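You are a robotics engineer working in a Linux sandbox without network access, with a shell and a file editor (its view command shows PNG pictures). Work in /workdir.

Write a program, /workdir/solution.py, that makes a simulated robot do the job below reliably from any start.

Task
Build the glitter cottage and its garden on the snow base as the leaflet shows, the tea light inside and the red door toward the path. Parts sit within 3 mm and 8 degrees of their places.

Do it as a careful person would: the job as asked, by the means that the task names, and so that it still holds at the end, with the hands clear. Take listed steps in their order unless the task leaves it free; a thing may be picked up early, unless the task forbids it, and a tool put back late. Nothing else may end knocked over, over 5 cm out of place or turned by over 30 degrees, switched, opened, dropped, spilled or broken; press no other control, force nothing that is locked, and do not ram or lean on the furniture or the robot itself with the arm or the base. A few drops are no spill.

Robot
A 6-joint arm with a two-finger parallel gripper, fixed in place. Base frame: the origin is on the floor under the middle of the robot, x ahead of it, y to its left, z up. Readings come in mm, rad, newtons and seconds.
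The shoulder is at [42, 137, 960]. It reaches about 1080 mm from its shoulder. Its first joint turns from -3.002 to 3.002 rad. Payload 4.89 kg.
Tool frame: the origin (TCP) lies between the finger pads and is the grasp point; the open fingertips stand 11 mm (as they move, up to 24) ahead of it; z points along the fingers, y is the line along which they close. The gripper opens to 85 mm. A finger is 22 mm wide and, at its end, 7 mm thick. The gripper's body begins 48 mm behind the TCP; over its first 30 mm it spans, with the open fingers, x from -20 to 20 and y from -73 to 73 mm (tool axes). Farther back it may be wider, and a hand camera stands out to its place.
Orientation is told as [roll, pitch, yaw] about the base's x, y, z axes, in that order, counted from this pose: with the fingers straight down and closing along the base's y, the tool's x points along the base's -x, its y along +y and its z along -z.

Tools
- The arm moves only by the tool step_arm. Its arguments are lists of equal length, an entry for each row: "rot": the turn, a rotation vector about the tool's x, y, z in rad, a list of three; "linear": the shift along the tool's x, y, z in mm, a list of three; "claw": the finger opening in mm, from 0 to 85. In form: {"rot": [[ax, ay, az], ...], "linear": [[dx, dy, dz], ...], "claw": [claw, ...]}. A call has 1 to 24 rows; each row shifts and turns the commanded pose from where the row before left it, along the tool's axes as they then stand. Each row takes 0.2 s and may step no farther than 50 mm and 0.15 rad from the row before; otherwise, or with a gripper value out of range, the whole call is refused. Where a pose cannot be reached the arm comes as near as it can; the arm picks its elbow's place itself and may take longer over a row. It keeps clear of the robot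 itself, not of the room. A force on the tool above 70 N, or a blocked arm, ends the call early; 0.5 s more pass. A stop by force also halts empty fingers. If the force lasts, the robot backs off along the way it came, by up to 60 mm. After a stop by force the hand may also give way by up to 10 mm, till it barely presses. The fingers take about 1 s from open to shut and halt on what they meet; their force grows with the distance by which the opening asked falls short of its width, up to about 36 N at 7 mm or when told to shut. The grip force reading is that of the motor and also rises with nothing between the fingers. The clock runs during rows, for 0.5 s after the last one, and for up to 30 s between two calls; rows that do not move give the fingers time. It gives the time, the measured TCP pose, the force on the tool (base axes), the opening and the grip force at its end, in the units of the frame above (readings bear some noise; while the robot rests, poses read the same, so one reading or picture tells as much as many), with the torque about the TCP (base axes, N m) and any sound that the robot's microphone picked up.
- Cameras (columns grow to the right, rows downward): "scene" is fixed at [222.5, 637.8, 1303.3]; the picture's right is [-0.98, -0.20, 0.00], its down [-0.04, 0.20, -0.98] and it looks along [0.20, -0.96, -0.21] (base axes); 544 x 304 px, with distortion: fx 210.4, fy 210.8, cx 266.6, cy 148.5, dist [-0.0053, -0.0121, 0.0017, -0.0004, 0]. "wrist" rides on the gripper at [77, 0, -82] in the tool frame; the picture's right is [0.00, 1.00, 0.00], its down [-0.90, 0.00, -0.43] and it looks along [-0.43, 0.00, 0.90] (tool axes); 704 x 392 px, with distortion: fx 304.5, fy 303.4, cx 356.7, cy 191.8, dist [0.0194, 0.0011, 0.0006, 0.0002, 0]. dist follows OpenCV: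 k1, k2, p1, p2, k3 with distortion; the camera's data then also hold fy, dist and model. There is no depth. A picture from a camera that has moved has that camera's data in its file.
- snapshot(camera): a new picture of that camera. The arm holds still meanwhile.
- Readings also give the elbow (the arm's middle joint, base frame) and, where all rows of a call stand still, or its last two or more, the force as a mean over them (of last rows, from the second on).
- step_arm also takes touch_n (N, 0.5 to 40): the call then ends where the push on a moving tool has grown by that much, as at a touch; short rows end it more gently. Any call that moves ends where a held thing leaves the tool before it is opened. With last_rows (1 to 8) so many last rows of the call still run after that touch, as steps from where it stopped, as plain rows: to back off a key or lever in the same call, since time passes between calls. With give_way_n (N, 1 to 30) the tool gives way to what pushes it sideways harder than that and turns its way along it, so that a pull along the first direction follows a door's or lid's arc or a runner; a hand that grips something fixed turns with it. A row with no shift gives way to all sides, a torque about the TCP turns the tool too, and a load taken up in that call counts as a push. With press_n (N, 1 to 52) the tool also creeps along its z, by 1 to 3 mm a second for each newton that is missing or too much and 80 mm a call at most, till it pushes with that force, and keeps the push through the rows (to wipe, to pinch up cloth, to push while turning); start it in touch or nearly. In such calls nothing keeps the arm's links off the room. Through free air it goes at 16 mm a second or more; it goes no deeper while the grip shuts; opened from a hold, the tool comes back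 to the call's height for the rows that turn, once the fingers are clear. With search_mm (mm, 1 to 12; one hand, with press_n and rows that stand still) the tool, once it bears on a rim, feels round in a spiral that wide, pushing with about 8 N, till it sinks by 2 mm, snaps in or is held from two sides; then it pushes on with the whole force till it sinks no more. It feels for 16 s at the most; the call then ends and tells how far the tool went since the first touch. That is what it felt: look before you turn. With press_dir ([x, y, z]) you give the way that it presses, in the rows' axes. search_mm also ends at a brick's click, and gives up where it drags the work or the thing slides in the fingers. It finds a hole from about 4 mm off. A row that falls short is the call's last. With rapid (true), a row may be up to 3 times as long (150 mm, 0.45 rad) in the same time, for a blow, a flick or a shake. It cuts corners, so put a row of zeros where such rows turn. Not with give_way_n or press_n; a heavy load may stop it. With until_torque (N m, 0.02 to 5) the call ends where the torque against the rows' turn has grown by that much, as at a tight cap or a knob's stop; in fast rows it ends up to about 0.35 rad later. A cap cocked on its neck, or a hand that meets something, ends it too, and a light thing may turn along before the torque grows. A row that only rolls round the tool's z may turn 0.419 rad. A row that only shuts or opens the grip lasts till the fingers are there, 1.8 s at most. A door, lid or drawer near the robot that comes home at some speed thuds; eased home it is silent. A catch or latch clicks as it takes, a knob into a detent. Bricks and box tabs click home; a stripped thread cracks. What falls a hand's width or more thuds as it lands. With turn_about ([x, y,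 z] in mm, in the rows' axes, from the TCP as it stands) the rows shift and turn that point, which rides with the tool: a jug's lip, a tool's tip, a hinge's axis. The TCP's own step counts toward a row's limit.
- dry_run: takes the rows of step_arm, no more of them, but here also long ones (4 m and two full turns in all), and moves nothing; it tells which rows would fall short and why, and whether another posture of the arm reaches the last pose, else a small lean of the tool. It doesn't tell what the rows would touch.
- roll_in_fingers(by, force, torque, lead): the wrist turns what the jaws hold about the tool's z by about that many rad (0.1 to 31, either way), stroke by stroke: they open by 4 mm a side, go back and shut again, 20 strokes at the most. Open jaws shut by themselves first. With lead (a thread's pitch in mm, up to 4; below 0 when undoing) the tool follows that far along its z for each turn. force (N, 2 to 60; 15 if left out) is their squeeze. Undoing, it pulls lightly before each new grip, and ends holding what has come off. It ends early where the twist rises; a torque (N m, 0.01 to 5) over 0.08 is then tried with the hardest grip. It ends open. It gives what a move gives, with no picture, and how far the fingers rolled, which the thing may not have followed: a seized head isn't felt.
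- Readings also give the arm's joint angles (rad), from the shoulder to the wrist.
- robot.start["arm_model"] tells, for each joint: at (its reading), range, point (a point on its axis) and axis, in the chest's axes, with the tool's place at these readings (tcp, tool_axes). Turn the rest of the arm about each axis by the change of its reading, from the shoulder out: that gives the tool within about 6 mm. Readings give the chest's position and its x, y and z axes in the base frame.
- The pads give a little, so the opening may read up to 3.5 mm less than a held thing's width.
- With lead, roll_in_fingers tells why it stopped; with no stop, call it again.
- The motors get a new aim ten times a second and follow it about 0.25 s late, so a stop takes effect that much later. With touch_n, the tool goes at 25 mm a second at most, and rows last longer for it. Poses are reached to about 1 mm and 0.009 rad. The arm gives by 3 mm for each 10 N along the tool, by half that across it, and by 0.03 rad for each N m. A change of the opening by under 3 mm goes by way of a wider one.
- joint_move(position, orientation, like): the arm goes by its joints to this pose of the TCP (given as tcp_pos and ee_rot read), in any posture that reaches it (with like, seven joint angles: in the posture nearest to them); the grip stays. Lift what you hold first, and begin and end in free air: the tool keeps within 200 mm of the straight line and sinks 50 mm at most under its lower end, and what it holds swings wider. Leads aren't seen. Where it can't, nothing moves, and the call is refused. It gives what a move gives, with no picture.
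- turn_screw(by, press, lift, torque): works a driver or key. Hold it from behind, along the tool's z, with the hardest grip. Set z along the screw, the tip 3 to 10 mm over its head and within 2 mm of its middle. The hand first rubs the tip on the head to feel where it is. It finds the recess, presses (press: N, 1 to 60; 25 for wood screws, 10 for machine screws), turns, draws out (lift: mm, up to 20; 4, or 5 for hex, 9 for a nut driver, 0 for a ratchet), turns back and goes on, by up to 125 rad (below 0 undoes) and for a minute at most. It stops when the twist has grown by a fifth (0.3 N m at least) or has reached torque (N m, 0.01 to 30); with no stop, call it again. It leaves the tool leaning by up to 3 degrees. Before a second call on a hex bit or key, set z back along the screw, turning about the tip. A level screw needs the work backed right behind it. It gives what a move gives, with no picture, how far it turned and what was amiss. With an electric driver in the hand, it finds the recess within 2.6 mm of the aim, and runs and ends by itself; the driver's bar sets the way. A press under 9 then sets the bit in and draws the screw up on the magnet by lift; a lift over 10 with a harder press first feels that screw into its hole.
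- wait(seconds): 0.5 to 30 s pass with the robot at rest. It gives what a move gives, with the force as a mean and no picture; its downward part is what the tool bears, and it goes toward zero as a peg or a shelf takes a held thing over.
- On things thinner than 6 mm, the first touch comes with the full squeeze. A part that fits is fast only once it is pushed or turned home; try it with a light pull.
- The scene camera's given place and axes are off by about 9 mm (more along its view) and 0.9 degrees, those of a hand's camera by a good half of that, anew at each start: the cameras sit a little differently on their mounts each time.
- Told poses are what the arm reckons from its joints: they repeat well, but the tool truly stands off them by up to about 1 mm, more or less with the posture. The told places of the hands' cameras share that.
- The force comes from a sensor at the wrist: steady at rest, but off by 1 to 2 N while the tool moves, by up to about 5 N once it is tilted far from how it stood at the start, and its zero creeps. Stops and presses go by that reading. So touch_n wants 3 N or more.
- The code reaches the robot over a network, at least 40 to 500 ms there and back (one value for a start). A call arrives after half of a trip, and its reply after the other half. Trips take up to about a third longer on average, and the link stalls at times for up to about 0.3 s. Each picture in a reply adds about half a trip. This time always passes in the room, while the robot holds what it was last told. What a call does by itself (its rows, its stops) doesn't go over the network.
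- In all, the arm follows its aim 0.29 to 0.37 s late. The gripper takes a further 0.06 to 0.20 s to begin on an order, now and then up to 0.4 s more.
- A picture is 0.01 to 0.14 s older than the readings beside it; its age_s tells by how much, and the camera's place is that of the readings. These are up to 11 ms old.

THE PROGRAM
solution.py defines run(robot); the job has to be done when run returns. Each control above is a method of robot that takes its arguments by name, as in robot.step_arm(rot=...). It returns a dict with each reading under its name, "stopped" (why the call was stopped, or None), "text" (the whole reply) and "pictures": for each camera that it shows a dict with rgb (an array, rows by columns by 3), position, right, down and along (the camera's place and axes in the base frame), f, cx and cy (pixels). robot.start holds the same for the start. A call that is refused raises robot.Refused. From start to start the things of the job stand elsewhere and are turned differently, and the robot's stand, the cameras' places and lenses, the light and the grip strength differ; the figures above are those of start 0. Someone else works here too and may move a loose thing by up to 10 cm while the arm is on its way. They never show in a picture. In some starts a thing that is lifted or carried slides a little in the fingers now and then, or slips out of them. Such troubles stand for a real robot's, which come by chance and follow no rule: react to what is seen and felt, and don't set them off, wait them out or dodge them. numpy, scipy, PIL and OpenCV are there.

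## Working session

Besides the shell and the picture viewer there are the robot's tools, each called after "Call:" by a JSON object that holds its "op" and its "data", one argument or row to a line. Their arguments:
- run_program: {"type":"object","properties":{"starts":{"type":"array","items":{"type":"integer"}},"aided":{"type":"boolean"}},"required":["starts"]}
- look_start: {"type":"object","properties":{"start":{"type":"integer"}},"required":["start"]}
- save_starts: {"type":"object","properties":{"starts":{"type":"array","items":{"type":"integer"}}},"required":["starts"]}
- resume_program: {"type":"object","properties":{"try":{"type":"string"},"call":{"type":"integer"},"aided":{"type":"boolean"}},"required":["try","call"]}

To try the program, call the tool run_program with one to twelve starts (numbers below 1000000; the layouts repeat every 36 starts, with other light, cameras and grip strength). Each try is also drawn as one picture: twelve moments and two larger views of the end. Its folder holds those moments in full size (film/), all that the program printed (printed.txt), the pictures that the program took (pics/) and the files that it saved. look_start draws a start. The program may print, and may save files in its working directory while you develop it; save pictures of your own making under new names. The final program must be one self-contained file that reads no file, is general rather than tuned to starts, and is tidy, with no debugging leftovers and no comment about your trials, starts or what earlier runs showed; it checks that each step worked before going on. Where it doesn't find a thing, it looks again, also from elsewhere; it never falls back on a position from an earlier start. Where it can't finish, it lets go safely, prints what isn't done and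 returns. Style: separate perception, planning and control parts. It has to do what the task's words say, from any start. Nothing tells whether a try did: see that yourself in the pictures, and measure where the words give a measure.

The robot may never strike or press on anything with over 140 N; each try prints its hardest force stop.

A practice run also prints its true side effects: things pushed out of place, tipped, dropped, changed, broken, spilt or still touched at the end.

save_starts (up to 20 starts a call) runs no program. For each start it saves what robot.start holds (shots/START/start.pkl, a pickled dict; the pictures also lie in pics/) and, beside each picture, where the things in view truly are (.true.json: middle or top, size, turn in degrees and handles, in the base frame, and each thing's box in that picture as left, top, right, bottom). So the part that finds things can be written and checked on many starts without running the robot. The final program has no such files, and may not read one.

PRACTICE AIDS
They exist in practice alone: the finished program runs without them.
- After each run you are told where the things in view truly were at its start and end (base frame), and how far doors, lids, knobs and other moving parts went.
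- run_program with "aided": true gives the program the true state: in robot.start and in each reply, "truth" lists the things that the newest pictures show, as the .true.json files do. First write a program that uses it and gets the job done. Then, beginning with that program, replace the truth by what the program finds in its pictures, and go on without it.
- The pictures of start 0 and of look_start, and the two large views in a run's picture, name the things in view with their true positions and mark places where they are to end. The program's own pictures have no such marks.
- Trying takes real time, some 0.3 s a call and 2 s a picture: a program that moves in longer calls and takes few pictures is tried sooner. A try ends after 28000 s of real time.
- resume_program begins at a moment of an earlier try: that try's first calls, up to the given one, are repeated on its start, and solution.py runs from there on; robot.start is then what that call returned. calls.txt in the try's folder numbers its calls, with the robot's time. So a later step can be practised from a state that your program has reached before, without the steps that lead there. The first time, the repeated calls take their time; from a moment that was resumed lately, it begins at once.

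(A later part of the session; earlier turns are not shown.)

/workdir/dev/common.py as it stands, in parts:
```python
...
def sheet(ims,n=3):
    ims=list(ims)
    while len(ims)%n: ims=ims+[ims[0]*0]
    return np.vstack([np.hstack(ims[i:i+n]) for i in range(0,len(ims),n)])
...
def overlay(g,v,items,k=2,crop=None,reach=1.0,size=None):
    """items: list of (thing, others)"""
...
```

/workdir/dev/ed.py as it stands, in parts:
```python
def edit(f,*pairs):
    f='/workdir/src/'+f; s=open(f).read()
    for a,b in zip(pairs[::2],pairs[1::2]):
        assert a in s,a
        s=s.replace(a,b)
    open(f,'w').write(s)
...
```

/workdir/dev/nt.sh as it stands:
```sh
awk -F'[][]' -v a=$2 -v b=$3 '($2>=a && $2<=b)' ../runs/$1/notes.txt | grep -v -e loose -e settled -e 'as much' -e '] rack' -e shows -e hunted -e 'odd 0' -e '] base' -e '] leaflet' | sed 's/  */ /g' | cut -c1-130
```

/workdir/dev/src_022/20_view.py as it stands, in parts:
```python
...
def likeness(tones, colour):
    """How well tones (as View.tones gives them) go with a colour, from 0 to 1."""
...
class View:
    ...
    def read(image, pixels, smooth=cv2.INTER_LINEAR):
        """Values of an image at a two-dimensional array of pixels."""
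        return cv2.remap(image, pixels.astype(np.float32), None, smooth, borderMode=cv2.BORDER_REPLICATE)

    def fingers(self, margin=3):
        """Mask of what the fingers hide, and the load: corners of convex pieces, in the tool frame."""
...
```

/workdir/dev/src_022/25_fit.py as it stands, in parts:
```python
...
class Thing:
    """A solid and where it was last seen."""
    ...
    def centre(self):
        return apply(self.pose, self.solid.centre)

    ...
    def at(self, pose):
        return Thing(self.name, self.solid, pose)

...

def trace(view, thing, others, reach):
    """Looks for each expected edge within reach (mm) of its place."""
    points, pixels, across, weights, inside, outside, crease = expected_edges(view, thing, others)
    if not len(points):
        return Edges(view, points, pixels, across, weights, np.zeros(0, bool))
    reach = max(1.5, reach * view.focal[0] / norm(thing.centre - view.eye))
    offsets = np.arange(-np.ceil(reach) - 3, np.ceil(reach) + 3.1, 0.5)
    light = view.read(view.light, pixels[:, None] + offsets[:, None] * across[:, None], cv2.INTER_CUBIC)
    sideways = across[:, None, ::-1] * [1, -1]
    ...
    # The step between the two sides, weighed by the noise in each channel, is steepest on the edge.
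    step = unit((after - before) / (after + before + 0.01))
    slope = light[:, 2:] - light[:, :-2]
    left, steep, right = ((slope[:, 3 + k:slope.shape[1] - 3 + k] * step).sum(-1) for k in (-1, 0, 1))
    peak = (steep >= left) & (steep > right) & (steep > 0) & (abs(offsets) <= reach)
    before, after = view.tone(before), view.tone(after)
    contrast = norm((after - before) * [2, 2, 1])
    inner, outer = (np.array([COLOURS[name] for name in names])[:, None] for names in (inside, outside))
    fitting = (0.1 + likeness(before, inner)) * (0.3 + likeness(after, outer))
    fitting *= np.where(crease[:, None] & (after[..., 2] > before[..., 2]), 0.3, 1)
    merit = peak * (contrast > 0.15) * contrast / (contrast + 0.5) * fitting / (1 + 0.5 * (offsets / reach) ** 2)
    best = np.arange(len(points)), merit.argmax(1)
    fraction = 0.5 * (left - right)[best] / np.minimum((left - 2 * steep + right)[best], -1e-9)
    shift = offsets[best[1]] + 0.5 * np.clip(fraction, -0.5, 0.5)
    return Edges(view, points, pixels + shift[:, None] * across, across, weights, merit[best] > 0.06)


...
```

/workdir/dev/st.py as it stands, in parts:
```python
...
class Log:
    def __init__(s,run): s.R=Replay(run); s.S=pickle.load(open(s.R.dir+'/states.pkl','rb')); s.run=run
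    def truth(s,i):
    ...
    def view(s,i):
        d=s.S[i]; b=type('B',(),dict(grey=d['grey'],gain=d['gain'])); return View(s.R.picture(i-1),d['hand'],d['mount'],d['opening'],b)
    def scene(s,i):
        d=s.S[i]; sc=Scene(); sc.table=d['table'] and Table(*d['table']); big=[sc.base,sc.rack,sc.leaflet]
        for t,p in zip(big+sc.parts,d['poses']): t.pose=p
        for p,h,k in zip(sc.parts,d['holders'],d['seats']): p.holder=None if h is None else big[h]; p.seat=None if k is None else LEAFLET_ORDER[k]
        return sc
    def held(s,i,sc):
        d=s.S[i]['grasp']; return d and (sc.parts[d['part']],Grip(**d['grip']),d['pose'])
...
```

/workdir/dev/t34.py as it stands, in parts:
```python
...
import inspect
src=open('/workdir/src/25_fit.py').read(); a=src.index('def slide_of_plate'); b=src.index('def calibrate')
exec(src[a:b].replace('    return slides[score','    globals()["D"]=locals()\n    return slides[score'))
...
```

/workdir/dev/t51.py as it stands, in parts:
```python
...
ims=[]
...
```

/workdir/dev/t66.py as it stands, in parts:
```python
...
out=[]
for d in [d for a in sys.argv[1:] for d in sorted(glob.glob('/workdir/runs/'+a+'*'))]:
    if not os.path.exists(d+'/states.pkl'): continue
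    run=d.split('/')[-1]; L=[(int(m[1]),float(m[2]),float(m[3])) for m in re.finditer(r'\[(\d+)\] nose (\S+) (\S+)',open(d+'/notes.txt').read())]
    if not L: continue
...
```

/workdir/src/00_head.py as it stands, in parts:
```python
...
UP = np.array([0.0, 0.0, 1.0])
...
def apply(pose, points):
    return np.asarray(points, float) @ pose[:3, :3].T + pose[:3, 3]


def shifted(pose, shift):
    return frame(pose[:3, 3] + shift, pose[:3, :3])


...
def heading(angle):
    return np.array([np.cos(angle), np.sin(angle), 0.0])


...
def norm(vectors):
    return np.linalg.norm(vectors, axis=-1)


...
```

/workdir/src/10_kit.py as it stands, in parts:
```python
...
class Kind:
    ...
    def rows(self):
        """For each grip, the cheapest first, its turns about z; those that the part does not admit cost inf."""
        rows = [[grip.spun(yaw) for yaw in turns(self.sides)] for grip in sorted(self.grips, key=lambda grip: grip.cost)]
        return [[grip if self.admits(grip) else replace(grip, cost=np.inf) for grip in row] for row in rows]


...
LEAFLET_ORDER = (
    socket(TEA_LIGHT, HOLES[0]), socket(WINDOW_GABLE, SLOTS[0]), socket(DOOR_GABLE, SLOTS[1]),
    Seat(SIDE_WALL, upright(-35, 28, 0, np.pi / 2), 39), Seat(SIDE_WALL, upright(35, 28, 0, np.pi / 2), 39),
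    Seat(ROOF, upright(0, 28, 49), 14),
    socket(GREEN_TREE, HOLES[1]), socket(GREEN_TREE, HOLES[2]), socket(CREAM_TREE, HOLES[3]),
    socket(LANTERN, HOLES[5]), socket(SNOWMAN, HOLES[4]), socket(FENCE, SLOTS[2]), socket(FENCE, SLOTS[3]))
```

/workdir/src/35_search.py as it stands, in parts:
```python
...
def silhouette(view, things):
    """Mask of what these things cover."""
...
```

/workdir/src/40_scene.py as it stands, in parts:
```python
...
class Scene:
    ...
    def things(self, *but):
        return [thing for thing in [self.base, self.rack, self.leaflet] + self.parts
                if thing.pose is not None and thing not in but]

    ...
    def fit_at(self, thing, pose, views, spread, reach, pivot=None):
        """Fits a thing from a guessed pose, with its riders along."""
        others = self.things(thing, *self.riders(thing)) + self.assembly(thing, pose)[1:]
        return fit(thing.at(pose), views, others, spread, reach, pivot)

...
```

View /workdir/view/a.png

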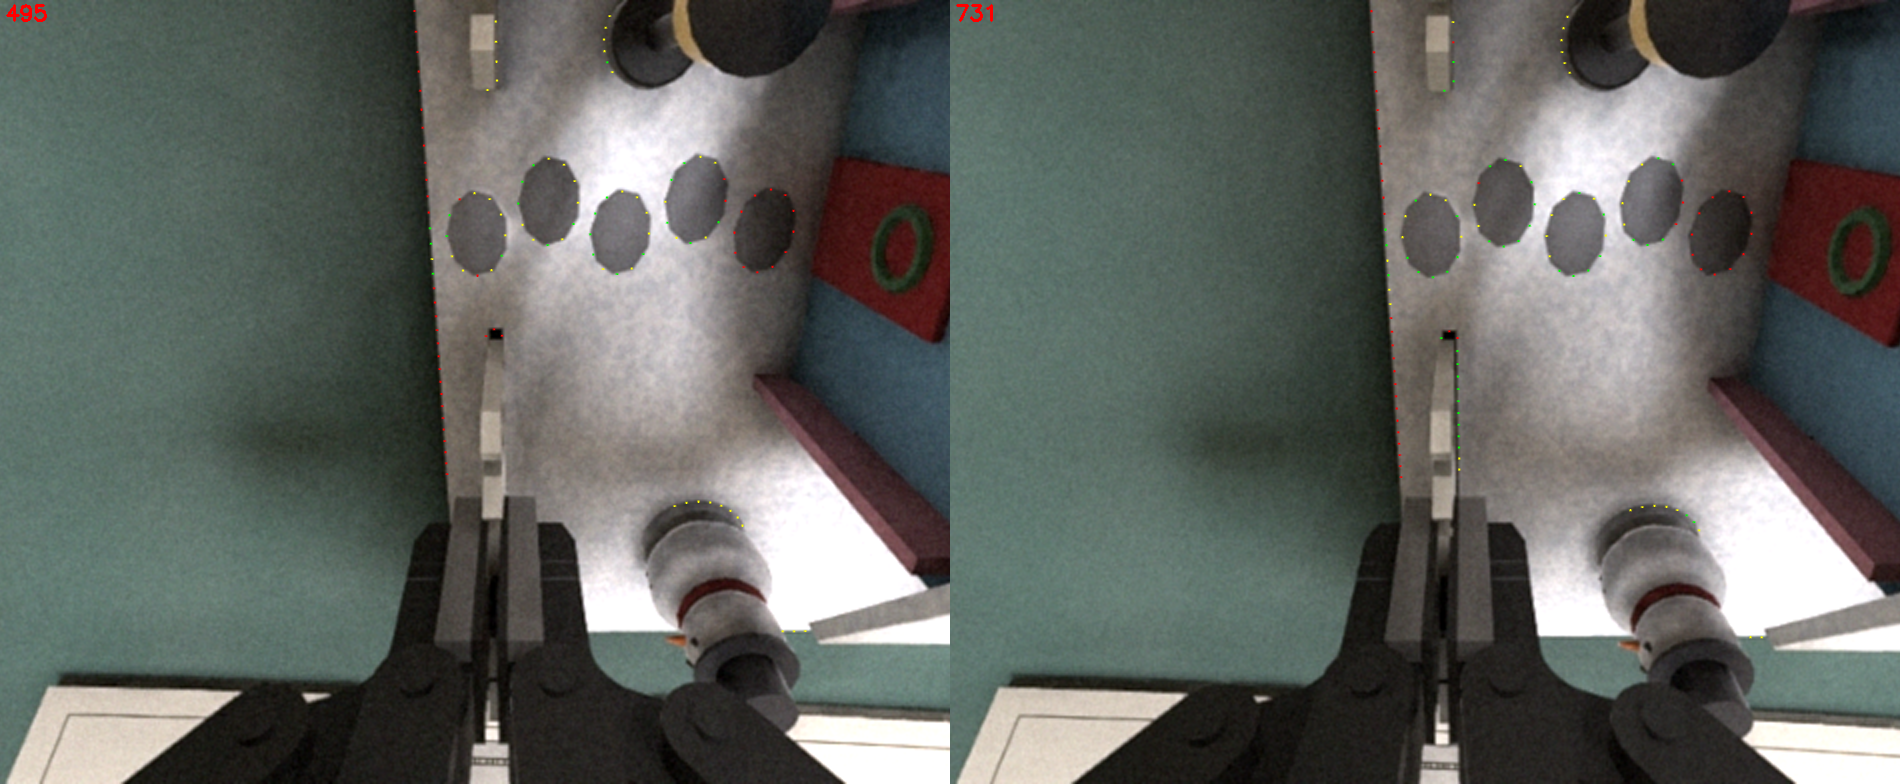

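```bash
cd /workdir/dev; export OMP_NUM_THREADS=1; cat > e.py <<'E'
from ed import *
edit('25_fit.py','''    fitting = (0.1 + likeness(before, inner)) * (0.3 + likeness(after, outer))
''','''    fitting = np.max([share * (0.1 + likeness(before + shadow * UP, inner)) * (0.3 + likeness(after + shadow * UP, outer))
                      for shadow, share in LIGHTINGS], axis=0)
''','''def trace(view,''','''# By how much a shadow may darken both sides of an edge, and how much such an edge counts.
LIGHTINGS = ((0.0, 1.0), (1.0, 0.5))


def trace(view,''')
E
python3 e.py; cat > t71.py <<'E'
import st
from st import *
rng=np.random.default_rng(0); rows=[]
for run in sys.argv[1:]:
    L=Log(run); ks=[k for k in L.S if L.S[k]['by'][-1] in ('line_up',) and L.S[k]['table']]; ks=ks[-1:]+list(rng.choice(ks,4,replace=False))
    ps=[k for k in L.S if L.S[k]['by'][-1]=='pick' and not L.S[k]['grasp']]; ps=list(rng.choice(ps,4,replace=False))
    for k in ks+ps:
        v=L.view(k); sc=L.scene(k); r=[]
        if k in ks: t=sc.base; spread,pivot=(2,2,.5,.002,.002,.02),None
        else: t=min((p for p in sc.parts if p.pose is not None),key=lambda p:norm(p.centre[:2]-v.hand[:2,3])); spread,pivot=t.play
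        d=heading(rng.uniform(0,7))*(6 if k in ks else 16)
        for lg in (((0.,1.),),((0.,1.),(1.,.5))):
            st.LIGHTINGS=lg; a=sc.fit_at(t,t.pose,[v],spread,2,pivot); b=sc.fit_at(t,shifted(t.pose,d),[v],spread,2,pivot); r+=[a.support,b.support,a.pose]
        rows.append((k in ks,r[0],r[3],r[1],r[4],norm(apply(r[2],t.solid.centre)-apply(r[5],t.solid.centre))))
R=np.array(rows,float)
for b in (1,0):
    print('base' if b else 'parts'); X=R[R[:,0]==b][:,1:]
    print(np.percentile(X,[0,5,25,50,75,95,100],axis=0))
E
timeout 550 python3 t71.py 027_start112 027_start113 027_start114 027_start116 027_start118 026_start103 026_start104 026_start110 026_start111 025_start101 025_start102 027_start119
```

```text
base
[[0.   0.   0.   0.   0.  ]
 [0.83 0.87 0.1  0.09 0.  ]
 [0.92 0.93 0.15 0.16 0.  ]
 [0.95 0.96 0.22 0.24 0.  ]
 [0.98 0.98 0.3  0.31 0.01]
 [0.99 1.   0.58 0.58 0.05]
 [1.   1.   1.   1.   0.1 ]]
parts
[[0.19 0.32 0.   0.   0.  ]
 [0.64 0.62 0.02 0.02 0.  ]
 [0.81 0.82 0.09 0.09 0.  ]
 [0.89 0.91 0.15 0.15 0.  ]
 [0.95 0.94 0.22 0.23 0.01]
 [0.98 0.98 0.41 0.33 0.25]
 [0.99 0.99 0.67 0.68 0.62]]
```

```bash
cd /workdir/dev; sh nt.sh 027_start116 303 400 | cut -c1-110
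```

```text
[303] refit snow base (-0.06 -0.12 -0.26 | -1 -0 0) 0.97 261.58
[303] refit green tree (-0.82 -0.13 1.35 | -0 2 -1) 0.67 52.03
[303] seated (-0.82 -0.13 1.35 | -0 2 -1)
[303] == cream tree 587.70
[303] plan cream tree 4.79 0.00 25 seat
[306] refit cream tree (0.31 0.28 -0.03 | 0 0 0) 0.67 52.04
[309] refit cream tree (-1.02 -0.35 0.41 | 3 3 -0) 0.56 140.30
[310] gripped 25.60 27.70 [0.16 0.69 0.19] (-0.83 -0.15 0.01 | 2 0 1)
[311] held [ 0.73 -0.13 0.29 -8.24 -1.06 -1.36] 0.63
[313] kept 0.58 slid 0.57 2.81
[313] held [ 0.89 0.01 -0.37 -2.08 14.78 1.94] 0.63
[316] refit snow base (0.68 0.01 -0.22 | 1 2 -1) 0.97 230.06
[316] kept 0.36 slid 0.60 22.03
[316] SLID [ -4.08 -0.36 15.93 -8.6 -330.83 0.79]
[316] held [ -3.28 -0.33 15.94 -11.85 -329.86 1.21] 0.60
[316] TROUBLE the cream tree has slid too far in the fingers 
[316] plan cream tree 1.28 18.91 25 [828.04 -80.09 749.27]
[319] kept 0.52 slid 0.68 7.84
[319] SLID [ -5.43 -0.49 10.07 -21.83 -423.11 -4.62]
[319] held [ -4.61 -0.46 10.1 -23.14 -423.77 -7.3 ] 0.63
[319] odd 745.17
[319] TROUBLE something on the table has moved 
[328] plan cream tree 1.23 24.32 25 [848.28 -79.95 749.27]
[330] kept 0.69 slid 0.60 2.93
[330] held [ -4.57 -0.53 10.17 -22.36 -423.67 -5.42] 0.65
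[336] refit cream tree (-0.00 -1.02 -0.00 | 0 -0 0) 0.03 36.04
[336] TROUBLE the cream tree is not where it was 
[345] seed cream tree [821.56 -94.24 782.14]
[353] fallen cream tree [ 817.29 -102.59 763.06] 91.21 1.32
[353] plan cream tree 3.52 40.00 25 [828.04 -80.09 749.27]
[356] refit cream tree (0.15 0.10 0.07 | 6 -6 0) 0.71 83.78
[359] refit cream tree (0.15 -0.11 0.04 | -4 -1 -0) 0.70 173.68
[360] gripped 25.30 27.80 [ 0.62 -0.17 0.25] (-0.54 -0.15 0.30 | -4 5 3)
[361] held [ 0.17 -0.12 -0.24 4.14 -19.43 -3.03] 0.68
[363] kept 0.77 slid 0.74 1.14
[363] held [ 0.06 -0.12 0.02 9.43 -19.32 -4.64] 0.75
[366] kept 0.79 slid 0.70 1.52
[366] held [ 0.05 -0.03 0.24 11.72 -13.51 -5.11] 0.76
[371] refit cream tree (0.68 -0.13 0.02 | 1 -1 0) 0.69 83.44
[371] seated (0.68 -0.13 0.02 | 1 -1 0)
[371] plan cream tree 1.56 0.00 25 seat
[374] refit cream tree (-1.56 0.11 0.05 | -0 -0 -0) 0.70 52.37
[377] refit cream tree (0.20 0.23 -0.04 | -0 -0 0) 0.68 139.15
[378] gripped 25.30 34.30 [0.17 0.51 0.16] (-0.48 -0.13 -0.31 | 1 -3 7)
[379] held [ 0.54 -0.06 0.28 5.9 4.11 0.65] 0.65
[381] kept 0.65 slid 0.66 0.60
[381] held [ 0.59 -0.13 0.38 3.09 4.62 0.26] 0.66
[384] refit snow base (-0.00 0.18 -0.26 | 2 3 -1) 0.97 229.33
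[384] kept 0.49 slid 0.57 1.47
[384] held [ 0.65 -0.03 0.32 8.63 4.56 1.71] 0.48
[386] refit snow base (0.05 0.26 0.05 | -0 1 1) 0.94 191.50
[386] kept 0.42 slid 0.57 25.55
[386] SLID [ 4.6 -0.48 21.86 14.32 -156.88 0.09]
[386] held [ 5.08 -0.59 22.14 18.07 -153.82 -0.06] 0.54
[389] entry [0. 0.] 5.01 [0.23 0.13 0.53] 0
[390] down -2.59 [-0.04 -0.1 0.55]
[393] refit snow base (-0.04 -0.41 0.15 | -1 -1 -1) 0.92 210.28
[393] refit cream tree (0.04 -0.14 0.89 | 10 2 0) 0.09 35.77
[393] TROUBLE the cream tree is not where it was 
```

```bash
cd /workdir/dev; export OMP_NUM_THREADS=1; cat > t72.py <<'E'
from st import *
L=Log(sys.argv[1]); ims=[]
for i in map(int,sys.argv[2:]):
    v=L.view(i); sc=L.scene(i); h=L.held(i,sc)
    im=overlay(globals(),v,[(h[0].at(v.hand@h[2]),sc.things(h[0]))] if h else [],k=2)[200:784,480:950].copy(); cv2.putText(im,str(i),(5,20),0,.7,(0,0,255),2); ims.append(im)
cv2.imwrite('/workdir/view/a.png',cv2.resize(sheet(ims,4),None,fx=.8,fy=.8,interpolation=cv2.INTER_AREA))
E
timeout 100 python3 t72.py 027_start116 313 316 319 330 381 384 386 463
```

```text
(no output)
```

View /workdir/view/a.png

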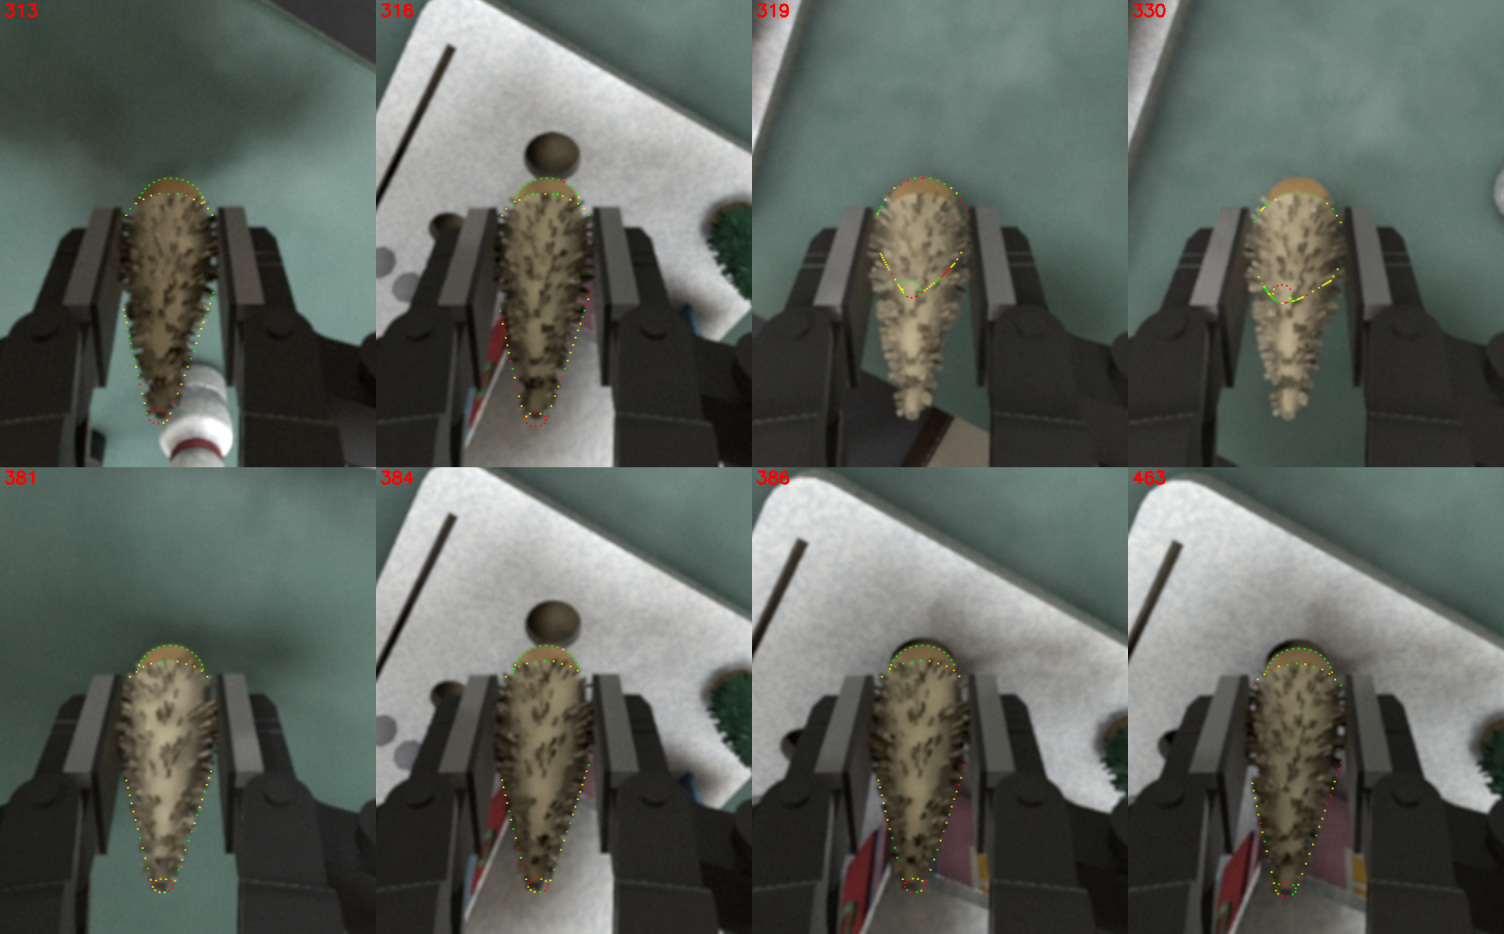

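```bash
cd /workdir/dev; export OMP_NUM_THREADS=1; cat > t73.py <<'E'
from st import *
import re
def same(a,b,thing):
    mask=ndimage.binary_erosion(silhouette(b,[thing])&~b.fingers(4),iterations=3)
    g=[(v.tones[...,2]-cv2.GaussianBlur(v.tones[...,2],(0,0),3))[mask] for v in (a,b)]
    return np.corrcoef(*g)[0,1] if mask.sum()>30 else np.nan,mask.sum()
allv={}
for d in [d for a in sys.argv[1:] for d in sorted(glob.glob('/workdir/runs/'+a+'*'))]:
    if not os.path.exists(d+'/states.pkl'): continue
    run=d.split('/')[-1]; L=Log(run); slid={int(m[1]):m[2] for m in re.finditer(r'\[(\d+)\]\s+SLID (.*)',open(d+'/notes.txt').read())}; prev=None
    for k in sorted(L.S):
        g=L.S[k]['grasp']
        if not g or LEAFLET_ORDER[g['part']].kind.flat: prev=None; continue
        if L.S[k]['by'][-1]=='survey': continue
        v=L.view(k); kind=LEAFLET_ORDER[g['part']].kind
        if prev:
            c,n=same(prev,v,Thing('',kind.solid,v.hand@g['pose']))
            if k in slid or (c<.55 and kind.bristly): print(run,k,kind.name,L.S[k]['by'][-1],'%.2f'%c,n,re.sub(' +',' ',slid.get(k,'')))
            else: allv.setdefault(kind.name,[]).append(c)
        prev=v
for k,v in allv.items(): print(k,len(v),np.nanpercentile(v,[0,2,10,50,90]))
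E
timeout 570 python3 t73.py 018 019 020 021 025 026 027
```

```text
019_start0 271 roof put 0.04 34450 [ 4.42 0.12 5.38 -4.77 -18.82 0.68]
019_start0 324 green tree put 0.21 3858 
019_start24 560 green tree pick 0.89 4416 [ -3.05 0.11 4.87 2.08 -70.58 1.4 ]
019_start24 596 green tree put 0.10 4844 
019_start24 661 cream tree pick 0.92 7668 [ 0.84 -0.42 -1.58 5.86 -45.06 1.92]
019_start24 664 cream tree put 0.39 7810 
019_start35 766 cream tree put -0.44 3059 
020_start42 333 green tree pick 0.33 7376 [-4.44 -0.07 6.84 3.87 34.01 -2.89]
020_start42 363 green tree pick 0.27 7210 
020_start44 230 roof pick 0.90 37880 [ 0.76 0.09 -0.91 1.66 3.04 2.79]
020_start44 257 green tree put 0.80 5648 [ -6.48 0.17 11.07 13.75 -377.34 2.11]
020_start44 296 green tree line_up 0.98 5595 [ 0.35 -0.09 22.55 4.92 -217.31 1.02]
020_start51 374 snowman pick -0.19 6686 [ 2.96 0.04 0.39 -19.95 3.22 -2.45]
020_start52 325 green tree put 0.30 2237 [ -3.05 0.25 2.02 2.37 -54.61 2.03]
020_start52 327 green tree line_up 0.84 2142 [ -4.63 0.38 3.74 2.61 -30.11 1.11]
020_start52 364 green tree put -0.28 3321 
020_start52 379 green tree pick 0.86 2271 [ 2.1 0.17 -3.22 13.01 -28.1 3.23]
020_start52 383 green tree put 0.37 2347 
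020_start60 478 cream tree pick 0.92 7817 [ 0.7 0.29 -1.53 7.37 -62.77 -0.37]
020_start60 481 cream tree put 0.39 7952 
021_start10 452 cream tree pick 0.87 3077 [-2.62 -0.49 6.49 -5.8 19.98 -6.72]
021_start10 499 cream tree put -0.09 3149 
025_start101 283 cream tree put 0.51 5162 
025_start102 214 roof put 0.08 21946 [-0.02 0.25 3.76 0.84 -3.62 1.71]
025_start102 283 green tree put 0.30 3437 
026_start103 288 cream tree put 0.55 5696 
026_start103 394 snowman put -0.26 5316 [ 2.4 0.4 -0.12 -9.87 1.91 -2.41]
026_start108 248 green tree put 0.28 5165 
026_start125 294 cream tree pick 0.52 5858 
027_start114 276 green tree pick 0.37 6663 
027_start115 185 roof put -0.04 28607 [ 0.85 0.16 4.71 -0.41 -0.37 3.09]
027_start115 207 green tree put 0.22 6312 
027_start116 316 cream tree put 0.66 5410 [ -4.08 -0.36 15.93 -8.6 -330.83 0.79]
027_start116 319 cream tree put 0.74 2556 [ -5.43 -0.49 10.07 -21.83 -423.11 -4.62]
027_start116 366 cream tree put 0.04 6234 
027_start116 386 cream tree line_up 0.89 5156 [ 4.6 -0.48 21.86 14.32 -156.88 0.09]
027_start116 443 cream tree put -0.12 4027 
027_start116 463 cream tree line_up 0.92 5329 [ -6.26 0.89 22.57 -29.76 -365.42 -0.82]
027_start116 553 cream tree put 0.63 2131 [ -16.78 -0.6 37.78 -7.01 -229.73 -0.18]
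027_start116 564 cream tree put 0.74 2105 [ -22.92 -0.57 40.04 -9.49 -589.27 0.84]
027_start116 603 cream tree put -0.27 3914 
027_start118 475 snowman put -0.13 3175 [ 0.01 0.09 2.64 -22.32 -3.42 -17.86]
tea light 185 [0.21 0.34 0.52 0.87 0.98]
roof 152 [0.35 0.37 0.46 0.87 0.97]
green tree 344 [0.59 0.63 0.71 0.86 0.97]
cream tree 189 [0.56 0.58 0.63 0.88 0.98]
lantern 162 [0.29 0.54 0.74 0.92 0.99]
snowman 162 [0.45 0.8  0.88 0.95 0.99]
```

```bash
cd /workdir; ls dev src 2>/dev/null | head -150 | tr '\n' ' '; wc -l src/* dev/src/* 2>/dev/null; cat dev/ed.py; cat dev/build.sh
```

```text
dev: b0.log b1.log ba0.py brief.py build.sh calls.py col0.py common.py e.py ed.py eg.py events.py exp_scene.py exp_survey.py falls0.pkl falls1.pkl fine.py fine2.py g0.log g1.log gen.py gids.txt lay.py leaf.py lib0.py lib1.py meas.py meas2.py nose.py noses.pkl nt.sh ortho.py phys.py pics.py poses.pkl r0.log r1.log reach.py rec.py rec_more.py replay.py restate.py rs.py scenes.pkl scn.py shapefit.py sheet.py sim.py snap.py src_017 src_018 src_019 src_020 src_022 src_draft1 st.py t1.py t10.py t11.py t12.py t13.py t2.py t20.py t21.py t22.py t23.py t24.py t3.py t30.py t31.py t32.py t33.py t34.py t35.py t36.py t37.py t38.py t4.py t40.py t41.py t42.py t43.py t44.py t45.py t46.py t47.py t48.py t49.py t5.py t50.py t51.py t52.py t53.py t54.py t55.py t56.py t57.py t58.py t59.py t6.py t60.py t61.py t62.py t63.py t64.py t65.py t66.py t67.py t68.py t69.py t7.py t70.py t71.py t72.py t73.py t8.py t9.py tk.py wrap.py x0.log x1.log  src: 00_head.py 10_kit.py 20_view.py 25_fit.py 30_table.py 35_search.py 37_hunt.py 40_scene.py 50_kin.py 55_plan.py 60_task.py 70_arm.py 75_cell.py 78_hands.py 80_job.py    158 src/00_head.py
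   426 src/10_kit.py
   118 src/20_view.py
   223 src/25_fit.py
    72 src/30_table.py
   126 src/35_search.py
   138 src/37_hunt.py
   455 src/40_scene.py
    70 src/50_kin.py
   168 src/55_plan.py
   378 src/60_task.py
   103 src/70_arm.py
   193 src/75_cell.py
   248 src/78_hands.py
   181 src/80_job.py
  3057 total
def edit(f,*pairs):
    f='/workdir/src/'+f; s=open(f).read()
    for a,b in zip(pairs[::2],pairs[1::2]):
        assert a in s,a
        s=s.replace(a,b)
    open(f,'w').write(s)
def between(f,a,b,new):
    f='/workdir/src/'+f; s=open(f).read(); i=s.index(a); j=s.index(b,i) if b else len(s)
    open(f,'w').write(s[:i]+new+s[j:])
cd /workdir
if [ "$1" = final ]; then cat src/*.py | grep -v '#DBG$' > solution.py; else cat src/*.py dev/wrap.py > solution.py; fi
python -c "import ast;ast.parse(open('solution.py').read())" && wc -l solution.py
```

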